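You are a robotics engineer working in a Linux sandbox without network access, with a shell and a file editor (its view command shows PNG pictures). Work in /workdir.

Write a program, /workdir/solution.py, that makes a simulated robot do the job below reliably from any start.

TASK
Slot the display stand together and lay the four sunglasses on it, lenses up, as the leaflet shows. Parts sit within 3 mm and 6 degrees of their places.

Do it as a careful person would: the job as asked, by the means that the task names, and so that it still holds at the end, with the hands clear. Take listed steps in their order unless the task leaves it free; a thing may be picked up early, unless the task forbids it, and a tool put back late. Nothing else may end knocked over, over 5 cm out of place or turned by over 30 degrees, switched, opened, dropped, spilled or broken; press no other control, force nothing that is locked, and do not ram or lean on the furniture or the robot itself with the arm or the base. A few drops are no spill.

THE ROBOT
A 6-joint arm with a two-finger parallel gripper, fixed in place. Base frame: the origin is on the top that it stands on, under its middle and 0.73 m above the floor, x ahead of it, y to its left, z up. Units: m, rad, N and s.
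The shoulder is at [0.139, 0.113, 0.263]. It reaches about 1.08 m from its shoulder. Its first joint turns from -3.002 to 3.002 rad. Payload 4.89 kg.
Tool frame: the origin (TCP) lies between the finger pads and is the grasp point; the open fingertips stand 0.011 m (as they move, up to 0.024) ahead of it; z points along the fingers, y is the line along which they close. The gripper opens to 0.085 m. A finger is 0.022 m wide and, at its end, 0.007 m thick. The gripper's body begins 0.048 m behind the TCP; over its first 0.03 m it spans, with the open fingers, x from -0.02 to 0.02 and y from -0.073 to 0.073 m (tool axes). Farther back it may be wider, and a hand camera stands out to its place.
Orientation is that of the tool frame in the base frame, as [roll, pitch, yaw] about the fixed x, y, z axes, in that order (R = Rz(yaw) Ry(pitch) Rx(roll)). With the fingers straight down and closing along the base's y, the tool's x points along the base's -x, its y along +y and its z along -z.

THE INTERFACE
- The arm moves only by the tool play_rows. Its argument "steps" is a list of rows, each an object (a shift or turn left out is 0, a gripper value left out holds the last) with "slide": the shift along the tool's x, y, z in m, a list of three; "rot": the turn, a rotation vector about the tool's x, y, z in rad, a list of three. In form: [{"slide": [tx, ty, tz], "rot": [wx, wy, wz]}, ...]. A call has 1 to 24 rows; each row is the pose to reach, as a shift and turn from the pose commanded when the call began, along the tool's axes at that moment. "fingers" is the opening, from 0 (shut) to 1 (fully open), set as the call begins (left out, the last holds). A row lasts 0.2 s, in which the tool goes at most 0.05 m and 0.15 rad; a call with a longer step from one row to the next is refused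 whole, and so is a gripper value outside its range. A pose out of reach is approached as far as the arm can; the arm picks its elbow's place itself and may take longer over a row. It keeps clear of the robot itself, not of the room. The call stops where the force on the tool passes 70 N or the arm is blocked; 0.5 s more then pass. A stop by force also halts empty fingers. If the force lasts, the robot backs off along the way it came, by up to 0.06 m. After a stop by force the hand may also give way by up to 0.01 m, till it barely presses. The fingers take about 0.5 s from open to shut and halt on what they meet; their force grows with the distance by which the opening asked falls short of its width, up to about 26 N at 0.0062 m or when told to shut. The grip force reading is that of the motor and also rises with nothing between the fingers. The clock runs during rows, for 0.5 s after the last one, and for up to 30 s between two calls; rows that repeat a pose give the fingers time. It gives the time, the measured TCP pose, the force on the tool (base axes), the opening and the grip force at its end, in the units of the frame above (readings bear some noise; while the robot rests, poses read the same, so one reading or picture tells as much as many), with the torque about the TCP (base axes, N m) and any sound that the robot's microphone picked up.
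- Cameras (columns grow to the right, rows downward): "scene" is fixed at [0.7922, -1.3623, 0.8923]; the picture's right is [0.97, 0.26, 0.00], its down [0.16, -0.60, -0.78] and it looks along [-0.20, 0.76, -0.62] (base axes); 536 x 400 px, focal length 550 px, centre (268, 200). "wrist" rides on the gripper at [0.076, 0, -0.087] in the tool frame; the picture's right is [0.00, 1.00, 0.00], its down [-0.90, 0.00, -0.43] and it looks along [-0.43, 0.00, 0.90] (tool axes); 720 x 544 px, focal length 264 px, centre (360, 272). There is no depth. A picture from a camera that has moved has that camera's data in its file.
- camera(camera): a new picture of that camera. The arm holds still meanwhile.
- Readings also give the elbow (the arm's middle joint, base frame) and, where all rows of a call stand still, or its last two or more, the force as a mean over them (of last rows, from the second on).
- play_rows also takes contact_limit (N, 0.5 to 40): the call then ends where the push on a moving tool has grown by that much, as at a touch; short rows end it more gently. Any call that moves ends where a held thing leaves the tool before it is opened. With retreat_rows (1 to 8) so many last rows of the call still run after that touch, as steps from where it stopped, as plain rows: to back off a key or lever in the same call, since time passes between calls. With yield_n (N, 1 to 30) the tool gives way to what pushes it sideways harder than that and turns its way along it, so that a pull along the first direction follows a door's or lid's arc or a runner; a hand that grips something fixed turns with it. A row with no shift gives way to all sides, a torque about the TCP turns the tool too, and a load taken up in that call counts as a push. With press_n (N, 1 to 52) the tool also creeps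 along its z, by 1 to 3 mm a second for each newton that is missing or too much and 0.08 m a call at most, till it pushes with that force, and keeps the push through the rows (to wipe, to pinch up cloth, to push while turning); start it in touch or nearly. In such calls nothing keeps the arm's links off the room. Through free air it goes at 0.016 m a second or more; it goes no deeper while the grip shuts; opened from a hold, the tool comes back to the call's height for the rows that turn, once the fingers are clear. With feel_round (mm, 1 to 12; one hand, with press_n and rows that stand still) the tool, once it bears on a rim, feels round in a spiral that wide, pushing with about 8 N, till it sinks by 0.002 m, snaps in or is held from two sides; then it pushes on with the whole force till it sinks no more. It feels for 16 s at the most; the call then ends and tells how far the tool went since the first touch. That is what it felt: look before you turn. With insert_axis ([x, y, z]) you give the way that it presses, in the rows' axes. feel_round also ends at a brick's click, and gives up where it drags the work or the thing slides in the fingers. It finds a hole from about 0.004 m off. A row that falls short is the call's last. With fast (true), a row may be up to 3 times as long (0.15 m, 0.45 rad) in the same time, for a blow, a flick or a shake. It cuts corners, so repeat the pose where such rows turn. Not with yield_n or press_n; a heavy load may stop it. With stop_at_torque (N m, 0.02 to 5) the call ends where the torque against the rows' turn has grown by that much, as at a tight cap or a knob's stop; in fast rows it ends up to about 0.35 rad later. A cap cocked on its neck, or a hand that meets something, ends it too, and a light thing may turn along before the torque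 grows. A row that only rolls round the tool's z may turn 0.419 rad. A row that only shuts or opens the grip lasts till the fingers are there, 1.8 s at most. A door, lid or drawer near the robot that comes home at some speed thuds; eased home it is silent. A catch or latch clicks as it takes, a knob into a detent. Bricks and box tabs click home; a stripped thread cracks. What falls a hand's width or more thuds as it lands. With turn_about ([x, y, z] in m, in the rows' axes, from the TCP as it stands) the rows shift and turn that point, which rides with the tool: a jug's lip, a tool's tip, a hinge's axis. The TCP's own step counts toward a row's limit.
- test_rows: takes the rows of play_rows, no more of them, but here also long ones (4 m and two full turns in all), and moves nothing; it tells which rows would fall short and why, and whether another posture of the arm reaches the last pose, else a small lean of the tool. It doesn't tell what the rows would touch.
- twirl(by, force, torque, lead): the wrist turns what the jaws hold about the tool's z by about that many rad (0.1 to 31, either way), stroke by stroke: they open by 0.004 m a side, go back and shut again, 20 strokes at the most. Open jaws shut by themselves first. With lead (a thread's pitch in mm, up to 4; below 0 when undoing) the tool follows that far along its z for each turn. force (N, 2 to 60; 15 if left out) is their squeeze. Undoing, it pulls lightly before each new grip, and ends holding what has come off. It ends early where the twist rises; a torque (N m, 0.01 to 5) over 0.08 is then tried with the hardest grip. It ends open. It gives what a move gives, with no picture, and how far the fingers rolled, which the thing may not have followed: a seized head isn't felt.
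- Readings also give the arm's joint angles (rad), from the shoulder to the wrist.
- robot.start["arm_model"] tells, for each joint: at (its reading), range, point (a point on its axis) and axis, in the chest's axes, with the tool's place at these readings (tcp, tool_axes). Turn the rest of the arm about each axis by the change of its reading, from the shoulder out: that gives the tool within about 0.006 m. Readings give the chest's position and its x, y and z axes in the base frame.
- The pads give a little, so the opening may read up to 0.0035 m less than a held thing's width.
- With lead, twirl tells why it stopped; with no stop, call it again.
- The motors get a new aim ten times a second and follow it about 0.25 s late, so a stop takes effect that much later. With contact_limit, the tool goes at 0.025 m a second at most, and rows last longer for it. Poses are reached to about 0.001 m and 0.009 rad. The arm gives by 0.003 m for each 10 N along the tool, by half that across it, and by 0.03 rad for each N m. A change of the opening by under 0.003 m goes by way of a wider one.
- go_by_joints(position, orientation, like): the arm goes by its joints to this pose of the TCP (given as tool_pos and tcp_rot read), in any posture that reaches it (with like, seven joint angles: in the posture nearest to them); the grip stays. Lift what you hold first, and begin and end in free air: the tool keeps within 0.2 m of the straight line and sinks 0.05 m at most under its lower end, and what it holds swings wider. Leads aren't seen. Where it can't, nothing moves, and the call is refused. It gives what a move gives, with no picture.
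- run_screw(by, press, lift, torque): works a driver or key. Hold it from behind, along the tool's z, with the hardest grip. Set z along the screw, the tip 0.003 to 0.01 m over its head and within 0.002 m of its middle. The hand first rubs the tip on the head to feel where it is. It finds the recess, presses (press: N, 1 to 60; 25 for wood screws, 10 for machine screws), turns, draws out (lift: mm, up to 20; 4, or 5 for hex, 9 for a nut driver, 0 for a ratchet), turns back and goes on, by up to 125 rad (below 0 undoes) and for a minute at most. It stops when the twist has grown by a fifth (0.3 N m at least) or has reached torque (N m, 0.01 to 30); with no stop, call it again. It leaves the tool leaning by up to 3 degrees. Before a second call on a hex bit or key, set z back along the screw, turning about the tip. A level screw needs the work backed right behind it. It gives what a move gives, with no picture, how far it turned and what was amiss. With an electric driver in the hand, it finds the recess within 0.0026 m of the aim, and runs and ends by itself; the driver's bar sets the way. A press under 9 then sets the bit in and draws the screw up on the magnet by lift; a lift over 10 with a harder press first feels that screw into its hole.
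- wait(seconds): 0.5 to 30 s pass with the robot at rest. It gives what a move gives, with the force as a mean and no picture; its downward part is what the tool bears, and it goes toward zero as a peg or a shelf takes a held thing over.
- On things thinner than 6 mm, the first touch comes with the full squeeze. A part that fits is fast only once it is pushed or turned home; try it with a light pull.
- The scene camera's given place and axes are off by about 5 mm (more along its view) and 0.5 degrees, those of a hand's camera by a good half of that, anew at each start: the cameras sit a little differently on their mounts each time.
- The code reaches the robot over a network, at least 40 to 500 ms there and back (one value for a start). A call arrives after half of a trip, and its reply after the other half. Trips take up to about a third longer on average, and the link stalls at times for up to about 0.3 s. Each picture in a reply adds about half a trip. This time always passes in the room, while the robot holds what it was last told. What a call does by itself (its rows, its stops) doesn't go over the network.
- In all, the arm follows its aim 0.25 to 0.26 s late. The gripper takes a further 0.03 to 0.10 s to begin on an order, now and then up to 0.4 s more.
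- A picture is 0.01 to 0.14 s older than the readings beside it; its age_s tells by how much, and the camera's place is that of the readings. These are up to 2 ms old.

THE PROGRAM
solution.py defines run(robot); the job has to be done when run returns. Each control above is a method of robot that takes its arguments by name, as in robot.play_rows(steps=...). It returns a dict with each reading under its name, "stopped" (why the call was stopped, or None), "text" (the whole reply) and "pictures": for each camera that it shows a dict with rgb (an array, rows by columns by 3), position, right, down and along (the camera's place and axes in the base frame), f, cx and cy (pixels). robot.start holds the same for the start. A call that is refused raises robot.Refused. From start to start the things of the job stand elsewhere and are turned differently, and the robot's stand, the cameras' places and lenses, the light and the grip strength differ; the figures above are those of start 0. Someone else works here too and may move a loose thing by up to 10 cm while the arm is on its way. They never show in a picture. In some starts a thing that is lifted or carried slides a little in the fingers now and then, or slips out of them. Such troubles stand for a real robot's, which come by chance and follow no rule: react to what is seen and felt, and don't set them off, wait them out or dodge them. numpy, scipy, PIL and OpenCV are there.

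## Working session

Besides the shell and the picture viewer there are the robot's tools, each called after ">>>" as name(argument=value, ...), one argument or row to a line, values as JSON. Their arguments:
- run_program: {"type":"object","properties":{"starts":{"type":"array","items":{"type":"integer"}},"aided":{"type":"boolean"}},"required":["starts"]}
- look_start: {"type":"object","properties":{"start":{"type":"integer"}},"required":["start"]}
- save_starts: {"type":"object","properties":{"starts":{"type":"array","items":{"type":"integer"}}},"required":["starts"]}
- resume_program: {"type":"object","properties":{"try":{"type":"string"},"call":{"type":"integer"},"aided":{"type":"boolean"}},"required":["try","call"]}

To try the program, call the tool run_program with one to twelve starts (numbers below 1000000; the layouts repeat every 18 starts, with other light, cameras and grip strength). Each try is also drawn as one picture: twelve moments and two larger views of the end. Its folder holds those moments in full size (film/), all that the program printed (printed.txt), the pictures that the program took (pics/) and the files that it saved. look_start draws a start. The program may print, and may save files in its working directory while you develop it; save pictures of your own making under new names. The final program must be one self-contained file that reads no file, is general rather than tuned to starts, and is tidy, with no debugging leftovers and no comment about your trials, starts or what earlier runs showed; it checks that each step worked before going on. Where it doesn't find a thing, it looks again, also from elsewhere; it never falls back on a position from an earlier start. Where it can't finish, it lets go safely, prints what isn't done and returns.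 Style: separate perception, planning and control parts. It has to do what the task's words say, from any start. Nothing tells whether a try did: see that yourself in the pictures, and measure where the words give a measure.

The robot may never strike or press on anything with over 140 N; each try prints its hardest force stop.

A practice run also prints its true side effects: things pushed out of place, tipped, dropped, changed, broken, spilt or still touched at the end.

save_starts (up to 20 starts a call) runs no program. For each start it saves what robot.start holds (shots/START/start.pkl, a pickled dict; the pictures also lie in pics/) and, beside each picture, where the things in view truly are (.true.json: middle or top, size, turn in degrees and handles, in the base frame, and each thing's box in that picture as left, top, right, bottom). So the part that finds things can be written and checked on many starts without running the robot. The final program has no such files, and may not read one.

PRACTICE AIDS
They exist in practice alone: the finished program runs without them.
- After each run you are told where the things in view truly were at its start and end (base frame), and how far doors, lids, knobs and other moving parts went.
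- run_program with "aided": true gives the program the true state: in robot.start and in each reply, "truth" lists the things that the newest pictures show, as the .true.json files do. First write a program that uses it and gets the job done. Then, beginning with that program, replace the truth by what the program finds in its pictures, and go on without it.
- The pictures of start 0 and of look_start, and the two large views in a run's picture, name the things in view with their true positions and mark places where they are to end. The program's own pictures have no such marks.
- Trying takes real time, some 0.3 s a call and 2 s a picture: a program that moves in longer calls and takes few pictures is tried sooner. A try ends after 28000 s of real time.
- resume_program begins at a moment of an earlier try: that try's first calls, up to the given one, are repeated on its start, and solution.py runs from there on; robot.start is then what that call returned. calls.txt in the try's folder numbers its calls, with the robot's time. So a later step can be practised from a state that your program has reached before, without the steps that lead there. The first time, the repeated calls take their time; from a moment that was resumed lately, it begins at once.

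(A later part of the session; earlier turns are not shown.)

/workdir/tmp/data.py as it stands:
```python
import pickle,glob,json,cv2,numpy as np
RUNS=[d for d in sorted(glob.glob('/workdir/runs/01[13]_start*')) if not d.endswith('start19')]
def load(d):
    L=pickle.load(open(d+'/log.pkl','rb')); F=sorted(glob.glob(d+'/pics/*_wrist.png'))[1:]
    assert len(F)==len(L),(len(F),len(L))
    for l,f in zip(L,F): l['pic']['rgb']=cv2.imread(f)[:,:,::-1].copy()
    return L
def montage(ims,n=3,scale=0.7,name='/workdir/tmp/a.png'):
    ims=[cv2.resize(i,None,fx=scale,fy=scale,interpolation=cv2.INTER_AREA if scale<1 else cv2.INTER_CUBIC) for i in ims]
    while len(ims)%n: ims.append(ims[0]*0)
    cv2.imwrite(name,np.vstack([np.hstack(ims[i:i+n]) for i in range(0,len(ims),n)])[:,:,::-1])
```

```bash
cd /workdir/tmp; cat src/e_control.py src/f_job.py src/z_dev.py; cat build.py
```

```text
# ======================================================================================================================
# Control
# ======================================================================================================================

FULL_OPENING = 85.0


class Arm:
    """Moves the tool through absolute poses. Rows count from the pose last commanded, which is kept in aim."""

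    def __init__(self, robot):
        self.robot, self.camera = robot, Camera()
        self.load = None
        self._read(robot.start)
        self.aim = self.pose

    def _read(self, reply):
        self.pose = frame(*1000 * np.array(reply['tool_pos']), *reply['tcp_rot'])
        self.opening = 1000 * reply['gripper_width']
        self.force = np.array(reply['force'])

    def _rows(self, poses):
        steps = [twist_of(inv(self.aim) @ pose) for pose in poses]
        return [{'slide': list(step[:3] / 1000), 'rot': list(step[3:])} for step in steps]

    def reaches(self, poses):
        return 'fall short' not in self.robot.test_rows(steps=self._rows(poses))['text']

    def _play(self, poses, **options):
        reply = self.robot.play_rows(steps=self._rows(poses), **options)
        self._read(reply)
        stopped, fell_short = reply['stopped'] or '', 'out of reach' in reply['text']
        if fell_short or 'now the measured one' in reply['text']:
            self.aim = self.pose
        elif stopped:
            way = [pose for a, b in zip([self.aim, *poses], poses) for pose in straight(a, b, 0.3, 0.3, 0.3)]
            self.aim = min(way, key=lambda pose: distance(pose, self.pose))
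        else:
            self.aim = poses[-1]
        if np.linalg.norm(self.force) < 2.5 and (stopped or len(poses) > 1 and poses[-1] is poses[-2]):
            trust = np.repeat((0.6 if 'yield_n' in options else 0.3, 0.2), 3)
            self.aim = self.aim @ motion(trust * twist_of(inv(self.aim) @ self.pose))
        if fell_short or 'passed its limit' in stopped:
            raise Setback('the arm was held up')
        if self.load and self.opening < self.load.kind.width - 3.5:
            raise Setback(f'the {self.load.kind.name} slipped out of the fingers')
        return bool(stopped)

    def follow(self, poses, **options):
        """Plays the poses as rows; tells whether something stopped the tool."""
        return any(self._play(poses[start:start + 24], **options) for start in range(0, len(poses), 24))

    def move(self, goal, top=45.0, first=8.0, settle=False, opening=None, **options):
        poses = straight(self.aim, goal, top, first, min(top, 1.5 if settle else 8.0))
        if opening is not None:
            options['fingers'] = opening / FULL_OPENING
        return self.follow(poses + poses[-1:] if settle else poses, **options)

    def creep(self, poses, limit=None):
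        """Small moves, in the yielding mode, which follows them best. The limit is the push that ends them."""
        return self.follow(poses + poses[-1:], yield_n=30, **({'contact_limit': limit} if limit else {}))

    def set_fingers(self, opening):
        self.follow([self.aim] * 2, fingers=opening / FULL_OPENING)

    def look(self):
        return View(self.robot.camera(camera='wrist')['pictures']['wrist'], self.opening, self.camera)


class Load:
    """A part in the fingers, with its pose in the tool's frame."""

    def __init__(self, kind, grasp, hold):
        self.kind, self.grasp, self.hold = kind, grasp, hold

    def tool_for(self, pose):
        return pose @ inv(self.hold)


class Worker:
    """Does the steps of the job with an arm, and keeps the bench up to date."""

    def __init__(self, robot):
        self.arm, self.bench = Arm(robot), Bench()

    def outline(self, opening=None):
        """Points on the hand and on what it holds, in the tool's frame."""
        arm = self.arm
        points = [hand_solid(width).surface() for width in {arm.opening, opening or arm.opening}]
        return np.vstack(points + ([carry(arm.load.hold, arm.load.kind.points)] if arm.load else []))

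    def travel(self, goal, opening=None):
        """Up, across and down to a pose."""
        arm = self.arm
        height = safe_height(self.bench, arm.aim, goal, self.outline(opening))
        top = 35 if arm.load else 45
        if height > arm.aim[2, 3] + 1:
            arm.move(at_height(arm.aim, height), top)
        over = at_height(goal, max(height, goal[2, 3]))
        arm.move(over, top, settle=over[2, 3] == goal[2, 3], opening=opening)
        if over[2, 3] > goal[2, 3]:
            arm.move(goal, top, settle=True)

    def look_from(self, tool, opening=None):
        """Takes a picture from a pose, or from as far above it as keeps the hand clear."""
        height = safe_height(self.bench, tool, tool, self.outline(opening))
        self.travel(at_height(tool, max(height, tool[2, 3])), opening)
        return self.arm.look()

    def view_from(self, tool):
        self.arm.move(tool, settle=True)
        return self.arm.look()

    def survey(self):
        """Finds the base, calibrates the camera on it, and finds the loose parts."""
        arm, bench = self.arm, self.bench
        radius = np.linalg.norm(arm.aim[:2, 3])
        arm.move(looking_down(*arm.aim[:2, 3] * max(1, 560 / radius), 350), opening=20)
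        overview = self.view_from(looking_down(400, -400, 380))
        bench.spot_base(overview)
        x, y = bench.base.pose[:2, 3]
        close = [self.view_from(looking_down(x + aside, y, z, yaw))
                 for aside, z, yaw in ((35, 200, -2.9), (0, 180, -1.57), (-35, 200, 0))]
        wide = [overview] + [self.view_from(looking_down(x - 10, y + aside, 300)) for aside in (-240, 250)]
        bench.calibrate(close, wide)
        for kind in dict.fromkeys(seat.kind for seat in SEATS):
            bench.spot_loose(kind, wide)

    def look_around(self, kind):
        """Finds the stand and the loose parts of a kind anew."""
        arm, bench = self.arm, self.bench
        x, y = bench.base.pose[:2, 3]
        views = [self.look_from(looking_down(max(x, 380), y + aside, 340)) for aside in (0, -240, 250)]
        bench.find_stand(views)
        if not arm.load:
            bench.spot_loose(kind, views, anyhow=True)

    def find_part(self, seat):
        """Chooses a loose part for a seat and measures it from close by."""
        bench, kind = self.bench, seat.kind
        items = [item for item in bench.loose if item.kind is kind]
        if not items:
            raise Setback(f'no {kind.name} was found')
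        item = min(items, key=lambda item: distance(item.pose, bench.target(seat)))
        for _ in range(3):
            expected = item.pose = turned_for_wrist(item)
            if not bench.locate(item, [self.look_from(viewpoint(bench, item), kind.width + 14)]):
                break
            if distance(item.pose, expected) < 8:
                item.pose = turned_for_wrist(item)
                return item
        raise Setback(f'the {kind.name} is not where it was')

    def choose_grasp(self, item, seat):
        for grasp in grasps(self.bench, item, seat):
            tool = nearer_the_robot(item.pose @ grasp.tool, 6)
            if self.arm.reaches([along_fingers(tool, -45), tool]):
                return grasp
        raise Setback(f'the {item.kind.name} is out of reach')

    def fetch(self, seat):
        """Takes a loose part for a seat out of its place."""
        arm, bench, kind = self.arm, self.bench, seat.kind
        item = self.find_part(seat)
        grasp = self.choose_grasp(item, seat)
        tool = item.pose @ grasp.tool
        self.travel(along_fingers(tool, -45), grasp.opening)
        if arm.move(tool, 5, settle=True, contact_limit=5):
            raise Setback(f'the fingers met something on the way to the {kind.name}')
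        hold = motion(twist_of(inv(arm.pose) @ tool) * (1, 0, 1, 0, 1, 0)) @ inv(grasp.tool)
        arm.set_fingers(0)
        if abs(arm.opening - kind.width) > 3.5:
            raise Setback(f'the fingers missed the {kind.name}')
        bench.loose.remove(item)
        arm.load = Load(kind, grasp, hold)
        arm.move(raised(arm.aim, 30), 10, 2)

    def line_up(self, seat, aside=0.0):
        """Brings the held part over its seat and measures both; gives the part's target."""
        arm, bench, load = self.arm, self.bench, self.arm.load
        self.travel(load.tool_for(above_seat(seat.kind, bench.target(seat) @ frame(aside), 9)))
        view = arm.look()
        load.hold = bench.measure_held(load.kind, load.hold, view)
        held = load.kind.shape.bodies_at(view.tool @ load.hold)
        bench.follow_stand([view], held)
        if seat.kind not in GLASSES:
            bench.follow_supports(seat, [view], held)
        target = bench.target(seat) @ frame(aside)
        arm.creep([load.tool_for(above_seat(seat.kind, target, 4))])
        return target

    def foot(self):
        """Where the point of the held part is that goes in first."""
        return carry(self.arm.pose @ self.arm.load.hold, foot_of(self.arm.load.kind))

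    def tool_with_foot_at(self, point, facing):
        tool = facing.copy()
        tool[:3, 3] = point + self.arm.pose[:3, 3] - self.foot()
        return tool

    def sink(self, target, until, axes=(1, 1), wobble=0.0):
        """Lowers the held part to a height over its target; where it meets a rim, tries again beside that.

        A part that enters two slots is also turned a little from try to try, by about the wobble.
        """
        arm, kind = self.arm, self.arm.load.kind
        facing, lowest, misses = arm.aim, np.inf, []
        while len(misses) < 22:
            count = len(misses)
            home = carry(target, foot_of(kind) + (*next_probe(misses, axes), 0))
            height = self.foot()[2] - home[2] + 1.5 * (count > 0)
            turned = frame(yaw=wobble * np.log1p(count) * np.sin(4.3 * count)) @ facing
            arm.creep([self.tool_with_foot_at(home + (0, 0, height), turned)])
            rows = [self.tool_with_foot_at(home + (0, 0, h), turned) for h in np.arange(until, height, 0.8)[::-1]]
            stopped = rows and arm.creep(rows, 3 if kind is POST else 1.2 + 0.06 * count)
            *offset, height = carry(inv(target), self.foot()) - foot_of(kind)
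            if not stopped or height < max(until, 0) + 1.5:
                return
            misses = [np.array(offset)] + misses * int(height > lowest - 2)
            lowest = min(lowest, height)
        raise Setback(f'the {kind.name} does not go in')

    def feel_groove_end(self, target):
        """Slides the cheek's back corner to the end of its groove; gives the target as felt."""
        arm, back = self.arm, -target[:3, 0]
        if not arm.creep([frame(*back * way) @ arm.aim for way in np.arange(0.6, 9, 0.6)], 1.5):
            raise Setback('the cheek has not found its groove')
        return target @ frame(carry(inv(target), self.foot())[0] - foot_of(CHEEK)[0] + 0.4)

    def press_home(self, target):
        """Levels the held part and presses it down."""
        arm, load = self.arm, self.arm.load
        level = load.tool_for(raised(target, 1.5))
        arm.creep(straight(arm.aim, level, 2, 2, 2) + [raised(level, -h) for h in np.arange(0.8, 5, 0.8)], 4)

    def slot_in(self, seat):
        target = self.line_up(seat)
        if seat.kind is CHEEK:
            self.sink(target @ frame(4), 9, (0, 1))
            target = self.feel_groove_end(target)
        self.sink(target, 2.5, wobble=0.006 if seat.supports else 0.0)
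        self.press_home(self.bench.upright_target(seat) if seat.supports else target)

    def let_go(self, seat, back=45):
        arm, load = self.arm, self.arm.load
        self.bench.fitted[seat] = Item(load.kind, arm.pose @ load.hold)
        arm.load = None
        arm.set_fingers(load.grasp.release)
        arm.move(along_fingers(arm.aim, -back), 25, 2)

    def check(self, seat):
        bench = self.bench
        view = self.look_from(inspection_pose(bench, seat))
        item = bench.fitted.pop(seat)
        bench.follow_stand([view], item.bodies)
        bench.fitted[seat] = item
        return bench.measure_placed(seat, [view])

    def push_board_home(self, seat):
        """Pushes a board along the tabs by its end. As it drops over them, the fingers pass above it."""
        arm, opening = self.arm, 24
        start = self.bench.target(seat) @ frame(89, 0, 5.5 + finger_reach(opening)) @ DOWN
        arm.move(raised(start @ frame(-BOARD_OVERHANG - 5), 20), opening=opening)
        arm.move(start @ frame(-BOARD_OVERHANG - 5), 10, settle=True)
        arm.creep([start @ frame(way) for way in np.r_[-BOARD_OVERHANG - 3:-4:2, -4:7:0.8]], 2)
        arm.move(raised(arm.aim @ frame(-3), 45), 25, 2)

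    def put(self, seat):
        """Puts the held part into its seat and lets go."""
        if seat.kind is BOARD:
            self.sink(raised(self.line_up(seat, BOARD_OVERHANG), 6), -2, (0, 1))
            self.let_go(seat, 25)
            self.push_board_home(seat)
        elif seat.kind in GLASSES:
            self.sink(self.line_up(seat), -3, (0, 1))
            self.let_go(seat)
        else:
            self.slot_in(seat)
            self.let_go(seat)

    def recover(self, seat):
        arm = self.arm
        if arm.load and arm.opening < arm.load.kind.width - 3.5:
            arm.load = None
        if not arm.load:
            arm.set_fingers(max(arm.opening + 6, 20))
        arm.move(raised(arm.aim, 40), 10, 2)
        self.look_around(seat.kind)

    def fit(self, seat):
        for attempt in range(3):
            try:
                if attempt:
                    self.recover(seat)
                if seat not in self.bench.fitted:
                    if not self.arm.load:
                        self.fetch(seat)
                    self.put(seat)
                if self.check(seat):
                    return
                break
            except Setback as setback:
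                print(f'{seat.name}: {setback}')
        raise Setback(f'gave up on the {seat.name}')


def run(robot):
    worker = Worker(robot)
    worker.survey()
    for seat in SEATS:
        worker.fit(seat)


# ---------------- dev ----------------
import pickle, time, traceback
np.set_printoptions(precision=1, suppress=True, linewidth=170)
LOG = []; STATE = {'calls': 0}
def p6(T): t = twist_of(T); return np.r_[t[:3], t[3:] * 1000]
class Spy:
    def __init__(s, robot): s.r = robot; s.start = robot.start; s.Refused = robot.Refused
    def __getattr__(s, name):
        def call(**kw):
            o = getattr(s.r, name)(**kw); STATE['calls'] += 1; STATE['reply'] = o
            if name == 'camera':
                p = o['pictures'][kw['camera']]
                w = STATE.get('worker')
                LOG.append(dict(call=STATE['calls'], pic={k: v for k, v in p.items() if k != 'rgb'}, truth=o.get('truth'), state=snapshot(w)))
            else:
                STATE['clock'] = o.get('clock')
                extra = [l for l in o['text'].split('\n') if l.split(':')[0] not in ('clock','tool_pos','tcp_rot','force','ft_torque','gripper_width','grasp_force','joint angles','elbow','chest position','chest axes',"joints allow a turn about the tool's z of",'mean force') and 'as much as was asked; the commanded pose now lies' not in l]
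                if extra and name == 'play_rows': print('    !', STATE['calls'], extra)
            return o
        return call
def snapshot(w):
    if w is None: return None
    b, a = w.bench, w.arm
    return dict(correction=a.camera.correction, cast=a.camera.cast, opening=a.opening, aim=a.aim, pose=a.pose, base=b.base and b.base.pose,
                fitted={s.name: i.pose for s, i in b.fitted.items()}, loose=[(i.kind.name, i.pose) for i in b.loose],
                load=a.load and (a.load.kind.name, a.load.hold, vars(a.load.grasp)))
def restore(w, s):
    K = {x.kind.name: x.kind for x in SEATS}; S = {x.name: x for x in SEATS}; b, a = w.bench, w.arm
    a.camera.correction, a.camera.cast, a.aim = s['correction'], s['cast'], s['aim']
    b.base = None if s['base'] is None else Item(BASE, s['base']); b.fitted = {S[n]: Item(S[n].kind, p) for n, p in s['fitted'].items()}
    b.loose = [Item(K[n], p) for n, p in s['loose']]
    if s['load']: a.load = Load(K[s['load'][0]], Grasp(**s['load'][2]), s['load'][1])
def wrap(owner, name, after=None, before=None):
    f = getattr(owner, name) if owner else globals()[name]
    def g(*a, **k):
        pre = before(*a, **k) if before else None
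        STATE['depth'] = STATE.get('depth', 0) + (owner is None)
        try: r = f(*a, **k)
        finally: STATE['depth'] -= (owner is None)
        if after: after(r, pre, *a, **k)
        return r
    setattr(owner, name, g) if owner else globals().__setitem__(name, g)
def fs(f): return f'{f.support:.2f},{f.outline:.2f}*{f.tint:.2f}/{f.visible}'
def after_refine(r, pre, shape, guess, *a, **k):
    if STATE['depth'] == 0: print('    refine', fs(r), p6(inv(guess) @ r.pose))
def after_search(r, pre, shape, guess, *a, **k):
    if STATE['depth'] == 0: print('    search', ' '.join(fs(f) for f in r[:5]), p6(inv(guess) @ r[0].pose) if r else '')
def after_length(r, pre, shape, guess, *a, **k): print('    length', fs(r), p6(inv(guess) @ r.pose))
wrap(None, 'refine_lengthwise', after_length)
def after_grasp(r, pre, w, item, seat):
    bench = w.bench
    print('    lean', p6(inv(item.kind.grip) @ r.tool @ DOWN)[3:5].round(), round(hand_gap(bench, item.pose @ r.tool, r.opening, item), 1), round(hand_gap(bench, bench.target(seat) @ r.tool, r.release, item), 1))
wrap(Worker, 'choose_grasp', after_grasp)
wrap(None, 'refine', after_refine); wrap(None, 'search', after_search)
def before_fit(w, seat):
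    print(f"== {seat.name} call {STATE['calls']} clock {STATE.get('clock')} cpu {time.process_time():.0f}")
    STATE.setdefault('marks', {})[seat.name] = (STATE['calls'], snapshot(w))
wrap(Worker, 'fit', before=before_fit)
def after_line(r, pre, w, *a): STATE['target'] = r
wrap(Worker, 'line_up', after_line)
def after_creep(r, pre, arm, poses, limit=None):
    if limit and not arm.load: print('    push', STATE['calls'], int(r), p6(inv(STATE['target']) @ arm.pose @ DOWN), arm.force)
    if limit and arm.load:
        foot = frame(*foot_of(arm.load.kind))
        print('    peck', STATE['calls'], int(r), p6(inv(STATE['target'] @ foot) @ arm.pose @ arm.load.hold @ foot), arm.force)
wrap(Arm, 'creep', after_creep)
def after_fingers(r, pre, arm, opening): print('    fingers', round(opening, 1), round(arm.opening, 1), arm.force)
wrap(Arm, 'set_fingers', after_fingers)
def after_check(r, pre, w, seat): STATE.setdefault('done', []).append(r); print('  placed', seat.name, r, p6(inv(w.bench.base.pose @ seat.place) @ w.bench.fitted[seat].pose))
wrap(Worker, 'check', after_check)
def after_init(r, pre, w, robot): STATE['worker'] = w
wrap(Worker, '__init__', after_init)
real_run = run
import builtins
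OUT = []
def print(*a): OUT.append(' '.join(str(x) for x in a))
def run(robot):
    try: globals().get('experiment', real_run)(Spy(robot))
    except Setback as e: print('SETBACK', e)
    except Exception: print(traceback.format_exc()[-900:])
    pickle.dump(dict(log=LOG, marks=STATE.get('marks')), open('log.pkl', 'wb'))
    print('end calls', STATE['calls'], 'clock', STATE.get('clock'), 'cpu', round(time.process_time()))
    open('trace.txt', 'w').write('\n'.join(OUT) + '\n'); builtins.print('\n'.join([l for l in OUT[:-1] if l[0] not in ' =' or l.startswith('  placed') and 'False' in l][-8:] + OUT[-1:]))
"""build.py [dev | experiment-file [run-folder seat-name]]"""
import glob,sys,pickle,base64
def source(dev=False):
    return ''.join(open(f).read() for f in sorted(glob.glob('/workdir/tmp/src/[a-y]_*.py'))+(['/workdir/tmp/src/z_dev.py'] if dev else []))
if __name__=='__main__':
    a=sys.argv[1:]; s=source(bool(a))
    if len(a)>2:
        D=pickle.load(open(glob.glob('/workdir/runs/'+a[1]+'*/log.pkl')[0],'rb'))
        call,state=[(l['call'],l['state']) for l in D['log'] if l['call']==int(a[2])][0] if a[2].isdigit() else D['marks'][a[2]]
        s+=f"\nimport base64\nSAVED=pickle.loads(base64.b64decode({base64.b64encode(pickle.dumps(state))!r}))\nSTATE['calls']={call}\n"; print('resume at call',call)
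    if a and a[0]!='dev': s+='\n'+open(a[0]).read()
    open('/workdir/solution.py','w').write(s)
```

```bash
cd /workdir/tmp; python3 build.py dev
```

```text
(no output)
```

>>> run_program(
  starts=[43,44,45,46],
  aided=true,
)

```text
start 43: the program ran to its end; ended at 608 s after 295 calls; force stops 0; side effects: none; picture: runs/027_start43/film.png
truly, at the start (base frame, m): stand base middle [0.45, -0.432, 0.009], turned 93.0 degrees; stepped cheek middle [0.353, -0.134, 0.057], turned 95.0 degrees; forked post middle [0.525, -0.112, 0.075], turned 95.0 degrees; stepped cheek middle [0.35, -0.098, 0.057], turned 95.0 degrees; forked post middle [0.52, -0.056, 0.075], turned 95.0 degrees; mirror sign middle [0.365, -0.059, 0.054], turned -175.0 degrees; front rail middle [0.51, -0.756, 0.018], turned -177.0 degrees; shelf board middle [0.527, -0.655, 0.015], turned 179.0 degrees; white sunglasses middle [0.522, -0.201, 0.013], turned -178.0 degrees; front rail middle [0.338, -0.764, 0.018], turned -177.0 degrees; shelf board middle [0.341, -0.652, 0.015], turned 179.0 degrees; green sunglasses middle [0.314, -0.282, 0.013], turned 179.0 degrees; front rail middle [0.508, -0.72, 0.018], turned -177.0 degrees; shelf board middle [0.528, -0.575, 0.015], turned 179.0 degrees; purple sunglasses middle [0.526, -0.287, 0.013], turned 176.0 degrees; front rail middle [0.337, -0.728, 0.018], turned -177.0 degrees
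truly, at the end (base frame, m): stand base middle [0.45, -0.432, 0.009], turned 93.0 degrees; stepped cheek middle [0.457, -0.381, 0.057], turned 93.0 degrees; forked post middle [0.314, -0.366, 0.076], turned 93.0 degrees; stepped cheek middle [0.462, -0.481, 0.057], turned 93.0 degrees; forked post middle [0.52, -0.056, 0.075], turned 95.0 degrees; mirror sign middle [0.365, -0.059, 0.054], turned -175.0 degrees; front rail middle [0.517, -0.429, 0.06], turned 93.0 degrees; shelf board middle [0.362, -0.436, 0.107], turned 92.0 degrees; white sunglasses middle [0.522, -0.201, 0.013], turned -178.0 degrees; front rail middle [0.391, -0.435, 0.104], turned 93.0 degrees; shelf board middle [0.425, -0.433, 0.085], turned 93.0 degrees; green sunglasses middle [0.314, -0.282, 0.013], turned 179.0 degrees; front rail middle [0.58, -0.426, 0.038], turned 93.0 degrees; shelf board middle [0.551, -0.427, 0.041], turned 93.0 degrees; purple sunglasses middle [0.526, -0.287, 0.013], turned 176.0 degrees; front rail middle [0.454, -0.432, 0.082], turned 93.0 degrees
  placed first post False [ -3.    2.7  -6.7   6.1  10.2 -30.6]
SETBACK gave up on the first post
end calls 295 clock 607.6 cpu 35

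start 44: the program ran to its end; ended at 132 s after 76 calls; force stops 0; side effects: none; picture: runs/027_start44/film.png
truly, at the start (base frame, m): stand base middle [0.44, -0.44, 0.009], turned 90.0 degrees; stepped cheek middle [0.421, -0.157, 0.057], turned 90.0 degrees; forked post middle [0.594, -0.149, 0.075], turned 90.0 degrees; stepped cheek middle [0.421, -0.121, 0.057], turned 90.0 degrees; forked post middle [0.594, -0.093, 0.075], turned 90.0 degrees; mirror sign middle [0.439, -0.084, 0.054], turned -180.0 degrees; front rail middle [0.51, -0.76, 0.018], turned 179.0 degrees; shelf board middle [0.542, -0.658, 0.015], turned 179.0 degrees; white sunglasses middle [0.539, -0.22, 0.013], turned -168.0 degrees; front rail middle [0.338, -0.757, 0.018], turned 179.0 degrees; shelf board middle [0.356, -0.654, 0.015], turned 179.0 degrees; green sunglasses middle [0.353, -0.284, 0.013], turned 172.0 degrees; front rail middle [0.51, -0.724, 0.018], turned 179.0 degrees; shelf board middle [0.543, -0.578, 0.015], turned 179.0 degrees; purple sunglasses middle [0.545, -0.289, 0.013], turned 177.0 degrees; front rail middle [0.338, -0.721, 0.018], turned 179.0 degrees
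truly, at the end (base frame, m): stand base middle [0.44, -0.44, 0.009], turned 90.0 degrees; stepped cheek middle [0.449, -0.39, 0.057], turned 90.0 degrees; forked post middle [0.594, -0.149, 0.075], turned 90.0 degrees; stepped cheek middle [0.454, -0.49, 0.064], turned 90.0 degrees; forked post middle [0.594, -0.093, 0.075], turned 90.0 degrees; mirror sign middle [0.439, -0.084, 0.054], turned -180.0 degrees; front rail middle [0.51, -0.76, 0.018], turned 179.0 degrees; shelf board middle [0.542, -0.658, 0.015], turned 179.0 degrees; white sunglasses middle [0.539, -0.22, 0.013], turned -168.0 degrees; front rail middle [0.338, -0.757, 0.018], turned 179.0 degrees; shelf board middle [0.356, -0.654, 0.015], turned 179.0 degrees; green sunglasses middle [0.353, -0.284, 0.013], turned 173.0 degrees; front rail middle [0.51, -0.724, 0.018], turned 179.0 degrees; shelf board middle [0.543, -0.578, 0.015], turned 179.0 degrees; purple sunglasses middle [0.545, -0.289, 0.013], turned 177.0 degrees; front rail middle [0.338, -0.721, 0.018], turned 179.0 degrees
  placed second cheek False [  4.5   0.1   5.9  -5.1 -56.3   2.1]
SETBACK gave up on the second cheek
end calls 76 clock 131.9 cpu 19

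start 45: the program ran to its end; ended at 610 s after 309 calls; force stops 0; side effects: none; picture: runs/027_start45/film.png
truly, at the start (base frame, m): stand base middle [0.409, -0.434, 0.009], turned 87.0 degrees; stepped cheek middle [0.326, -0.117, 0.057], turned 89.0 degrees; forked post middle [0.499, -0.111, 0.075], turned 89.0 degrees; stepped cheek middle [0.327, -0.081, 0.057], turned 89.0 degrees; forked post middle [0.5, -0.055, 0.075], turned 89.0 degrees; mirror sign middle [0.345, -0.044, 0.054], turned 179.0 degrees; front rail middle [0.471, -0.758, 0.018], turned 180.0 degrees; shelf board middle [0.495, -0.667, 0.015], turned 180.0 degrees; white sunglasses middle [0.501, -0.19, 0.013], turned 172.0 degrees; front rail middle [0.299, -0.758, 0.018], turned 180.0 degrees; shelf board middle [0.309, -0.666, 0.015], turned 180.0 degrees; green sunglasses middle [0.268, -0.284, 0.013], turned -169.0 degrees; front rail middle [0.471, -0.722, 0.018], turned 180.0 degrees; shelf board middle [0.495, -0.587, 0.015], turned 180.0 degrees; purple sunglasses middle [0.484, -0.288, 0.013], turned 177.0 degrees; front rail middle [0.299, -0.722, 0.018], turned 180.0 degrees
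truly, at the end (base frame, m): stand base middle [0.409, -0.434, 0.009], turned 87.0 degrees; stepped cheek middle [0.421, -0.385, 0.057], turned 87.0 degrees; forked post middle [0.28, -0.356, 0.076], turned -2.0 degrees; stepped cheek middle [0.417, -0.484, 0.057], turned 87.0 degrees; forked post middle [0.5, -0.059, 0.075], turned 89.0 degrees; mirror sign middle [0.345, -0.047, 0.054], turned 179.0 degrees; front rail middle [0.477, -0.437, 0.06], turned 88.0 degrees; shelf board middle [0.322, -0.43, 0.107], turned 87.0 degrees; white sunglasses middle [0.501, -0.19, 0.013], turned 172.0 degrees; front rail middle [0.351, -0.432, 0.104], turned 88.0 degrees; shelf board middle [0.384, -0.433, 0.085], turned 88.0 degrees; green sunglasses middle [0.268, -0.284, 0.013], turned -169.0 degrees; front rail middle [0.539, -0.44, 0.038], turned 88.0 degrees; shelf board middle [0.51, -0.439, 0.041], turned 87.0 degrees; purple sunglasses middle [0.484, -0.288, 0.013], turned 177.0 degrees; front rail middle [0.414, -0.435, 0.082], turned 88.0 degrees
first cheek: the cheek is not where it was
second cheek: the cheek is not where it was
  placed first post False [-3.5  4.  13.8 37.5 40.4  7. ]
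SETBACK gave up on the first post
end calls 309 clock 609.3 cpu 51

start 46: the program ran to its end; ended at 560 s after 302 calls; force stops 0; side effects: stand rail1 is still touched; picture: runs/027_start46/film.png
truly, at the start (base frame, m): stand base middle [0.363, -0.394, 0.009], turned 91.0 degrees; stepped cheek middle [0.374, -0.066, 0.057], turned 85.0 degrees; forked post middle [0.547, -0.074, 0.075], turned 85.0 degrees; stepped cheek middle [0.378, -0.03, 0.057], turned 85.0 degrees; forked post middle [0.553, -0.018, 0.075], turned 85.0 degrees; mirror sign middle [0.399, 0.006, 0.054], turned 175.0 degrees; front rail middle [0.482, -0.706, 0.018], turned -180.0 degrees; shelf board middle [0.478, -0.611, 0.015], turned 180.0 degrees; white sunglasses middle [0.469, -0.15, 0.013], turned -179.0 degrees; front rail middle [0.31, -0.707, 0.018], turned -180.0 degrees; shelf board middle [0.292, -0.611, 0.015], turned 180.0 degrees; green sunglasses middle [0.3, -0.245, 0.013], turned -176.0 degrees; front rail middle [0.482, -0.67, 0.018], turned -180.0 degrees; shelf board middle [0.478, -0.531, 0.015], turned 180.0 degrees; purple sunglasses middle [0.502, -0.219, 0.013], turned -172.0 degrees; front rail middle [0.31, -0.671, 0.018], turned -180.0 degrees
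truly, at the end (base frame, m): stand base middle [0.363, -0.394, 0.009], turned 91.0 degrees; stepped cheek middle [0.371, -0.343, 0.057], turned 91.0 degrees; forked post middle [0.547, -0.074, 0.075], turned 85.0 degrees; stepped cheek middle [0.375, -0.443, 0.057], turned 91.0 degrees; forked post middle [0.553, -0.018, 0.075], turned 85.0 degrees; mirror sign middle [0.399, 0.006, 0.054], turned 175.0 degrees; front rail middle [0.305, -0.394, 0.104], turned 92.0 degrees; shelf board middle [0.478, -0.611, 0.015], turned 180.0 degrees; white sunglasses middle [0.469, -0.15, 0.013], turned -179.0 degrees; front rail middle [0.369, -0.395, 0.09], turned 92.0 degrees; shelf board middle [0.292, -0.611, 0.015], turned 180.0 degrees; green sunglasses middle [0.3, -0.245, 0.013], turned -176.0 degrees; front rail middle [0.494, -0.391, 0.038], turned 92.0 degrees; shelf board middle [0.465, -0.391, 0.041], turned 92.0 degrees; purple sunglasses middle [0.502, -0.219, 0.013], turned -172.0 degrees; front rail middle [0.431, -0.392, 0.06], turned 92.0 degrees
first cheek: the cheek does not go in
board of step 2: the fingers met something on the way to the board
board of step 2: the fingers met something on the way to the board
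board of step 2: the fingers met something on the way to the board
SETBACK gave up on the board of step 2
end calls 302 clock 559.7 cpu 39
```

```bash
cd /workdir/runs; ls | tail -6; cat 027_start43/trace.txt | cut -c1-170 | tail -42
```

```text
025_start42
026_start42
027_start43
027_start44
027_start45
027_start46
    push 238 0 [64.9 -0.2 29.6  1.6  0.   2.2] [ 0.6  0.1 -0.6]
    refine 0.91,0.90*0.74/1169 [-0.1 -0.1 -0.   0.   0.  -0.4]
    refine 1.00,1.00*1.00/114 [-0.4  0.2 -0.   2.5 -0.  -6.8]
    refine 1.00,1.00*1.00/109 [-0.5 -0.  -0.5  1.2 -3.6 -5. ]
    refine 0.45,0.43*0.90/112 [  1.6   2.3  -1.    0.5 -19.5  10.6]
    search 1.00,1.00*1.00/109 1.00,1.00*1.00/104 [-0.5 -0.  -6.5  1.2 -3.8 -4.9]
  placed board of step 4 True [-0.3  0.2 -0.   2.5  0.  -3.7]
== first post call 241 clock 518.2 cpu 33
    search 0.94,0.91*0.98/126 0.82,0.81*0.93/110 0.82,0.81*0.93/110 0.69,0.66*0.98/126 [  0.1  -0.5  -0.   -3.9   0.6 -51.9]
    lean [ 0. -0.] 33.8 4.6
    fingers 0 14.1 [-0.1  0.2 -0.3]
    length 0.91,0.89*0.74/110 [-0.3 -0.  -0.   0.7 -0.2  0.3]
    search 0.76,0.72*0.84/118 0.80,0.78*0.74/109 [ -2.7   0.  -10.7   0.9 -70.4  -0.1]
    refine 0.96,0.95*0.84/1194 [-0.1  0.1 -0.  -0.   0.  -0.4]
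    refine 0.99,0.97*0.95/311 [ 0.4  0.  -0.  -0.   0.   0.4]
    peck 257 1 [ 0.7 -0.7 12.7 -1.   2.9 -1. ] [0.6 0.9 0.1]
    peck 259 1 [ 0.5 -0.4 12.8 -1.   2.9 -1. ] [-0.5 -0.3  0.5]
    peck 261 1 [ 0.2  0.2 12.5 -1.   2.9 -1. ] [-0.2  0.   0.7]
    peck 263 1 [-0.1 -0.3 13.2 -1.   2.9 -1. ] [-0.5  0.  -0.3]
    peck 265 1 [-0.1 -0.  13.1 -2.   2.9 -1. ] [ 0.2 -0.8  0.5]
    peck 267 1 [-0.6  0.4 13.4 -2.   2.9 -1. ] [0.4 0.2 0. ]
    peck 269 1 [-0.  -0.4 13.1 -1.   2.9 -1. ] [-0.4  0.6  0.2]
    peck 271 1 [-0.6  0.5 13.3 -1.   2.9 -1. ] [0.2 0.2 0.6]
    peck 273 1 [ 0.1 -0.3 13.  -1.   2.9 -1. ] [0.7 0.5 0.9]
    peck 275 1 [-0.2 -0.3 12.9 -1.   2.9 -1. ] [ 0.2 -0.1  0.1]
    peck 277 1 [ 0.9  0.6 12.8 -2.   4.9 -1. ] [ 0.2 -0.5 -0.2]
    peck 279 1 [-0.2  0.7 12.9 -2.   2.9 -1. ] [-0.4 -0.4  0. ]
    peck 281 1 [-1.4 -0.4 13.7 -1.   4.9 -1. ] [-0.2  0.1  0.3]
    peck 283 1 [ 0.3 -0.9 13.1 -1.   2.9 -1. ] [ 0.5  0.1 -0.5]
    peck 285 1 [-0.3 -1.1 13.8 -1.   2.9 -1. ] [ 0.2 -0.6  0.4]
    peck 287 1 [-0.2 -0.7 13.5 -1.   2.9 -1. ] [-0.6 -0.4  0.2]
    peck 289 0 [ 0.6 -0.3  2.9 -1.   4.9 -1. ] [0.  0.  0.1]
    peck 290 1 [ 0.5 -0.2 -1.3 -2.   2.9 -1. ] [-0.8 -0.2  1.2]
    fingers 24 24.2 [ 0.4 -0.1  0. ]
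    refine 0.94,0.94*0.95/1329 [ 0.1 -0.2 -0.  -0.   0.   0. ]
    refine 0.84,0.81*0.97/134 [ -0.6   0.7  -0.    2.2   9.5 -29. ]
    refine 0.99,0.97*0.97/135 [ -3.    2.7  -6.7   6.1  10.2 -30.6]
    refine 0.96,0.94*0.97/134 [ -3.6   2.6  -5.7   7.    5.6 -29.8]
    search 0.98,0.96*0.96/136 0.76,0.74*0.74/145 [ -3.2   2.9 -12.5   9.7  14.4 -30.3]
  placed first post False [ -3.    2.7  -6.7   6.1  10.2 -30.6]
SETBACK gave up on the first post
end calls 295 clock 607.6 cpu 35
```

```bash
cd /workdir/runs; cat 027_start44/trace.txt | cut -c1-170 | tail -50; cat /workdir/tmp/ov.py /workdir/tmp/env.py
```

```text
    search 1.00,1.00*0.77/256 0.83,0.82*0.45/256 0.63,0.58*0.40/240 0.51,0.46*0.36/303 0.50,0.46*0.33/321 [-68.2 153.6   0.   -0.   -0.   89. ]
== first cheek call 14 clock 29.9 cpu 15
    search 0.95,0.95*1.00/192 0.65,0.61*0.99/192 0.63,0.57*1.00/183 0.60,0.55*0.99/192 [ 0.1  0.2 -0.1  2.6  0.2 -0.2]
    lean [ 0. -0.] 10.3 20.0
    fingers 0 5.9 [-0.2  0.2  0.4]
    length 0.91,0.88*0.95/158 [ 1.7  0.  -0.1 -1.6 -0.   2.2]
    search 0.98,0.98*0.98/164 0.79,0.76*0.95/82 [ 0.   0.  -2.4 -1.9 -1.9  3.7]
    refine 0.99,0.98*0.93/404 [ 0.1 -0.2  0.  -0.   0.  -1. ]
    refine 0.99,0.98*0.93/404 [ 0.  0.  0. -0.  0.  0.]
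    peck 28 1 [  4.5  -0.2   9.7   0.  -29.8   3.7] [-0.1  0.5  0.5]
    peck 29 1 [  1.3  -0.2  10.    0.  -27.8   3.7] [ 1.  -0.6 -0.4]
    peck 31 0 [  1.5   0.3   2.8   0.  -27.8   3.7] [ 1.  -0.2 -0.3]
    peck 32 1 [ 1.5 -0.2  2.1 -3.2 -4.8  3.7] [-0.1 -0.1  0.1]
    fingers 16 16.2 [-0.1 -0.3 -0.5]
    refine 0.96,0.95*0.96/554 [-0.1  0.1  0.  -0.  -0.   1. ]
    refine 0.92,0.92*0.99/182 [-0.3 -0.1 -0.  -1.9 -0.  -0. ]
    refine 0.93,0.93*0.99/185 [-0.1 -0.2 -0.8  6.7 -3.5 -1.1]
    refine 0.92,0.92*0.99/183 [-1.3 -0.4 -3.3 11.3 -0.7 -3.8]
    search 0.93,0.93*0.99/185 0.87,0.85*0.99/185 [-0.1 -0.2 -6.8  6.9 -3.9 -1.1]
  placed first cheek True [-0.3 -0.1 -0.  -1.9 -0.  -0. ]
== second cheek call 36 clock 76.2 cpu 17
    search 0.94,0.93*0.99/192 0.60,0.56*1.00/187 0.59,0.54*0.99/192 0.43,0.37*0.95/102 [-0.1  0.  -0.1  3.8  0.1 -0.6]
    lean [ 0. -0.] 3.0 43.5
    fingers 0 5.9 [-0.3  0.2  0.9]
    length 0.95,0.95*0.98/166 [-0.1 -0.   0.1 -0.3 -0.   2.8]
    search 0.94,0.94*0.98/165 0.83,0.81*0.93/78 [-0.1 -0.   0.4 -0.2 -3.9  2.9]
    refine 0.95,0.92*0.98/486 [ 0.1  0.2 -0.   0.  -0.  -0.2]
    refine 0.99,0.95*0.99/290 [ 0.1  0.   0.  -0.   0.  -0.6]
    peck 50 0 [  4.   -0.1   9.3   1.3 -32.9   5.3] [-0.3  0.3 -0.7]
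    peck 51 1 [  3.6   0.1   9.2   1.3 -30.9   5.3] [ 0.2 -0.6 -1. ]
    peck 53 1 [  4.9  -0.7   5.1   1.3 -33.9   5.3] [ 0.1 -0.1  0.3]
    peck 55 1 [  4.    0.2   4.9   1.3 -32.9   5.3] [-0.3  0.4 -1.3]
    peck 57 1 [  4.2  -0.7   6.    1.3 -32.9   5.3] [ 0.3  0.5 -0.6]
    peck 59 1 [  3.4  -0.1   4.7   1.3 -32.9   5.3] [ 0.3 -0.9 -1.2]
    peck 61 1 [  4.7   0.    4.1   1.3 -34.9   5.3] [-1.1 -0.9 -0.8]
    peck 63 1 [  2.4   0.6   5.9  -1.9 -32.9   4.1] [-0.5 -0.7 -1. ]
    peck 65 1 [  3.9   0.3   4.2  -3.9 -33.9   4.2] [ 0.1 -0.4  0.2]
    peck 67 1 [  3.8  -0.5   4.6  -1.9 -32.9   3.1] [ 0.1  0.4 -0.6]
    peck 69 1 [  3.4   0.6   5.5  -1.9 -32.9   3.1] [ 0.4 -0.5 -1.4]
    peck 71 1 [  4.1   0.5   4.   -1.9 -33.9   4.1] [-0.3 -0.3 -1. ]
    peck 72 1 [  4.7  -0.4   3.6  -1.9 -19.9   4.3] [-0.1  0.9  1.1]
    fingers 16 15.6 [-0.5  0.4  0. ]
    refine 0.95,0.92*0.98/617 [-0.3  0.2  0.   0.  -0.   0.4]
    refine 0.56,0.52*0.99/225 [-0.4  1.8 -0.  -0.6  0.  15.5]
    refine 0.57,0.53*0.99/213 [-0.1  1.5  0.9 -2.1 -3.9 15. ]
    refine 0.94,0.94*0.99/189 [  0.6   0.1  -0.3  -2.1 -34.1  -1.6]
    search 0.96,0.95*0.99/188 0.79,0.77*0.99/237 [  4.5   0.1  -0.1  -5.1 -56.3   2.1]
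  placed second cheek False [  4.5   0.1   5.9  -5.1 -56.3   2.1]
SETBACK gave up on the second cheek
end calls 76 clock 131.9 cpu 19
from env import *
L=logof(sys.argv[1]); calls=[int(a) for a in sys.argv[2:]]
if not calls: print(list(L)); sys.exit()
n=len(calls); montage([overlay(L[abs(c)]) if c>0 else cv2.resize(scene_of(L[-c])[0].image.astype(np.uint8),None,fx=2,fy=2) for c in calls],min(n,2 if n<5 else 3),1.0 if n==1 else 0.5 if n<5 else 0.36)
import sys,time,pickle,glob,json,cv2,numpy as np; sys.path.insert(0,'/workdir/tmp')
import build
from data import montage
open('/workdir/tmp/_all.py','w').write(build.source())
from _all import *
np.set_printoptions(precision=2,suppress=True,linewidth=170)
KINDS={x.kind.name:x.kind for x in SEATS}; SEAT={x.name:x for x in SEATS}
def p6(T): t=twist_of(T); return np.r_[t[:3],t[3:]*1000]
def fs(f): return f'{f.support:.2f},{f.outline:.2f}*{f.tint:.2f}/{f.visible}'
def rundir(n): return glob.glob(f'/workdir/runs/{n}*')[0]
def logof(n):
    d=rundir(n); L=pickle.load(open(d+'/log.pkl','rb'))['log']; F=sorted(f for f in glob.glob(d+'/pics/*.png') if not f.split('/')[-1].startswith('000_'))[-len(L):]
    for l,f in zip(L,F): l['file']=f
    return {l['call']:l for l in L}
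def scene_of(l):
    s=l['state']; cam=Camera(); cam.correction,cam.cast=s['correction'],s['cast']; b=Bench()
    b.base=None if s['base'] is None else Item(BASE,s['base']); b.fitted={SEAT[n]:Item(SEAT[n].kind,p) for n,p in s['fitted'].items()}; b.loose=[Item(KINDS[n],p) for n,p in s['loose']]
    v=View(dict(l['pic'],rgb=cv2.imread(l['file'])[:,:,::-1].copy()),s['opening'],cam)
    return v,b,(s['load'] and (KINDS[s['load'][0]],s['load'][1]))
def draw(view,items,scale=2):
    im=cv2.resize(view.image.astype(np.uint8),None,fx=scale,fy=scale,interpolation=cv2.INTER_CUBIC)
    bodies=[b for i in items for b in i.bodies]
    for i in items:
        P=carry(i.pose,i.kind.shape.edges[:,0]); ok=view.visible(P,bodies)
        for q in view.project(P[ok]): cv2.circle(im,tuple(int(v) for v in (q+0.5)*scale*8-4),6,(255,0,255),-1,cv2.LINE_AA,3)
    return im
def overlay(l,scale=2):
    v,b,h=scene_of(l); return draw(v,(b.items() if b.base else [])+([Item(h[0],v.tool@h[1])] if h else []),scale)
```

```bash
cd /workdir/runs; cat 027_start45/trace.txt | cut -c1-150 | awk 'NR<48' ; echo ......; cat 027_start45/trace.txt | cut -c1-150 | tail -26
```

```text
    search 0.69,0.65*1.00/696 0.63,0.62*0.99/696 0.62,0.58*0.99/696 0.60,0.56*0.90/672 0.60,0.56*0.90/672 [  7.9 -33.4   0.   -0.    0.  -50.1]
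    search 0.64,0.56*0.97/591 0.54,0.49*0.96/587 0.49,0.43*0.94/601 [5.8 0.3 0.  0.  0.  0.5]
    search 0.46,0.43*0.97/676 0.41,0.39*0.97/676 0.32,0.29*0.95/682 [-1.   1.6  0.   0.   0.  -1.6]
    search 0.61,0.54*0.99/520 0.44,0.40*0.98/504 0.38,0.33*0.96/479 [-1.1  2.1  0.   0.   0.  -1.1]
    refine 0.95,0.91*0.97/4069 [ 1.  -0.6  0.   0.   0.   5.7]
    refine 0.88,0.84*0.97/4067 [-1.1  0.6  0.  -0.  -0.   5.7]
    refine 1.00,0.93*0.96/580 [-0. -0. -0.  0.  0. -0.]
    refine 0.99,0.95*1.00/670 [ 0.  0. -0.  0. -0. -0.]
    refine 0.98,0.94*0.99/511 [ 0. -0.  0.  0. -0.  0.]
    search 0.88,0.82*1.00/567 0.86,0.81*0.88/568 0.41,0.36*0.89/434 0.35,0.29*0.93/603 0.33,0.29*0.94/466 [-73.  253.2   0.   -0.    0.   -9.1]
    search 0.91,0.91*0.98/238 0.92,0.92*0.96/233 0.90,0.89*0.94/229 0.83,0.82*0.94/232 0.87,0.85*0.89/240 [  70.9 -351.7    0.    -0.    -0.    -3. ]
    search 0.91,0.91*0.99/453 0.90,0.90*1.00/708 0.87,0.86*1.00/657 0.86,0.86*1.00/660 0.75,0.72*0.92/740 [ -90.9 -295.9    0.    -0.    -0.    -7.4]
    search 0.66,0.62*0.88/289 0.58,0.56*0.94/323 0.54,0.52*0.80/314 0.52,0.44*0.79/332 0.52,0.48*0.63/281 [  98.8  257.8    0.     0.     0.  -173.4]
    search 0.88,0.82*0.80/368 0.55,0.53*0.47/368 0.55,0.51*0.46/368 0.57,0.52*0.42/356 0.47,0.45*0.27/368 [-54.9 327.6  -0.   -0.    0.   -8.4]
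    search 0.69,0.69*0.78/349 0.59,0.54*0.48/354 0.44,0.43*0.47/310 0.54,0.49*0.22/327 0.89,0.89*0.01/354 [ 101.9  180.1    0.    -0.     0.  -138.1]
    search 0.79,0.77*0.65/335 0.57,0.55*0.52/182 0.55,0.53*0.46/179 0.47,0.43*0.44/307 0.29,0.28*0.32/354 [-132.4   85.7    0.    -0.    -0.   198.3]
    search 0.89,0.89*0.70/354 0.70,0.67*0.58/354 0.49,0.46*0.40/354 0.43,0.41*0.26/327 0.43,0.41*0.25/324 [ 84.9  82.6   0.   -0.    0.  -46.3]
    search 0.91,0.91*0.59/236 0.65,0.63*0.51/236 0.59,0.58*0.51/236 0.36,0.34*0.31/272 0.36,0.35*0.30/269 [-99.5 182.8  -0.   -0.   -0.  -96.4]
== first cheek call 14 clock 32.0 cpu 16
    search 0.52,0.48*1.00/196 0.41,0.37*1.00/179 0.39,0.36*0.99/196 0.19,0.16*0.90/203 [-0.3  4.5 -0.  10.7  0.1 42.9]
first cheek: the cheek is not where it was
    fingers 25.5 25.5 [-0.2 -0.5 -0.3]
    refine 0.92,0.90*0.97/2308 [ 0.1 -0.2  0.  -0.   0.   0.2]
    search 0.87,0.83*1.00/526 0.40,0.33*0.99/222 0.34,0.28*0.94/297 0.35,0.29*0.90/628 0.29,0.25*0.94/524 [-72.8 253.4   0.   -0.    0.   -8.9]
    search 0.93,0.85*1.00/192 0.43,0.39*0.99/200 0.43,0.38*1.00/178 0.24,0.19*0.99/169 [-0.8  0.1  0.1 -0.8  1.  -0.2]
    lean [  0. 120.] 24.7 20.0
    fingers 0 6.1 [-0.2 -0.2  0.4]
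    length 0.79,0.76*0.99/81 [ 0.2 -0.1  0.   0.6 -0.4  1.7]
    search 0.85,0.82*0.99/85 0.84,0.80*0.99/85 [ 0.3 -0.2 -0.2  0.9 -9.6  1.4]
    refine 0.96,0.94*0.99/345 [-0.3 -0.2  0.  -0.   0.  -1.3]
    refine 0.96,0.94*0.99/345 [-0.  0.  0. -0.  0.  0.]
    peck 39 0 [  3.5  -0.4   9.2  -1.  -31.5   1.8] [-0.1 -0.1  0.2]
    peck 40 1 [ -0.3  -0.3   9.8  -1.  -33.5   1.8] [ 1.5 -0.4 -1. ]
    peck 42 0 [  0.1   0.1   2.9  -1.  -31.5   1.8] [ 0.   0.4 -0.8]
    peck 43 1 [0.4 0.1 0.3 1.  0.5 1.6] [-0.5  0.5  0.6]
    fingers 16 16.2 [-0.3 -0.4 -0.2]
    refine 0.87,0.82*0.95/538 [ 0.2  0.2  0.  -0.  -0.   0.8]
    refine 0.84,0.81*1.00/175 [ 0.   0.1  0.  -0.2  0.   0. ]
    refine 0.89,0.85*0.99/175 [-0.   0.3  0.8 -3.7 -0.4  0.6]
    refine 0.90,0.85*0.99/175 [-0.3  0.2  0.5 -4.1 -1.3 -0.1]
    search 0.89,0.85*0.99/175 0.81,0.78*1.00/184 [-0.   0.3 -5.2 -3.7 -0.2  0.5]
  placed first cheek True [ 0.   0.1  0.  -0.2  0.   0. ]
== second cheek call 47 clock 110.1 cpu 26
    search 0.25,0.22*0.81/205 0.20,0.18*0.88/138 0.07,0.06*0.88/188 0.05,0.05*0.89/173 [ 21.6  27.5  -0.    4.2   0.7 149.9]
second cheek: the cheek is not where it was
    fingers 26.0 26.2 [-0.3  1.  -0.1]
    refine 0.93,0.88*0.96/2854 [0.1 0.3 0.  0.  0.  0.5]
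......
    fingers 0 14.0 [0.1 1.2 1.1]
    length 0.41,0.31*0.77/113 [ 0.4  0.4  0.   4.8 -0.  -0.6]
    search 0.45,0.35*0.82/118 0.39,0.31*0.84/118 [ -9.    0.2  -3.1   2.9 -77.3  -0.3]
    refine 0.89,0.86*0.88/1187 [ 0.4 -0.   0.  -0.  -0.  -0.9]
    refine 0.90,0.85*0.95/317 [-0.4  0.1  0.  -0.  -0.  -0.9]
    peck 283 1 [-0.1  0.4 13.2 -0.4 -5.3  6.2] [ 0.4  0.6 -0.3]
    peck 285 1 [ 0.2  0.4 13.1 -0.4 -5.3  6.2] [-0.7 -0.5  0.8]
    peck 287 1 [-0.3 -1.  14.  -0.4 -5.3  6.2] [-0.1  0.1 -0.4]
    peck 289 1 [-0.   0.4 13.3 -0.4 -6.4  6.2] [-0.2 -0.4  0.5]
    peck 291 1 [ 0.   0.6 13.3 -0.4 -5.3  6.2] [ 0.7 -0.2  0.7]
    peck 293 1 [ 0.2  0.6 13.2 -0.4 -5.3  6.2] [-0.5 -1.1  0.3]
    peck 295 1 [-0.  -0.4 13.5 -0.4 -5.3  6.2] [0.2 0.2 0.6]
    peck 297 1 [ 0.3 -0.4 13.3 -0.4 -5.3  6.2] [ 0.6  0.2 -1. ]
    peck 299 1 [-0.6 -0.4 14.  -0.4 -6.4  6.2] [ 0.2 -0.5  0.4]
    peck 301 1 [-1.2  0.3 14.  -2.4 -5.3  6.2] [ 0.5 -1.4 -0.1]
    peck 303 0 [ 1.1  0.4  3.2 -0.4 -5.3  6.2] [-0.7  0.3  0.4]
    peck 304 1 [ 0.7  0.1 -0.9 -0.4 -5.3  6.2] [0.1 1.  0.7]
    fingers 24 24.0 [-0.1  0.5 -0.3]
    refine 0.91,0.88*0.97/1367 [-0.3  0.2 -0.   0.   0.   0.8]
    refine 0.53,0.48*0.95/108 [-1.1  2.   0.  -0.2 -0.4 -0.4]
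    refine 0.67,0.61*0.96/121 [-3.1  3.6 -5.4 16.8 18.7  9.5]
    refine 0.68,0.61*0.96/119 [-3.8  3.6 -5.2 13.6 19.5  8. ]
    search 0.88,0.81*0.94/118 0.65,0.60*0.95/108 [-3.5  4.   7.8 37.5 40.4  7. ]
  placed first post False [-3.5  4.  13.8 37.5 40.4  7. ]
SETBACK gave up on the first post
end calls 309 clock 609.3 cpu 51
```

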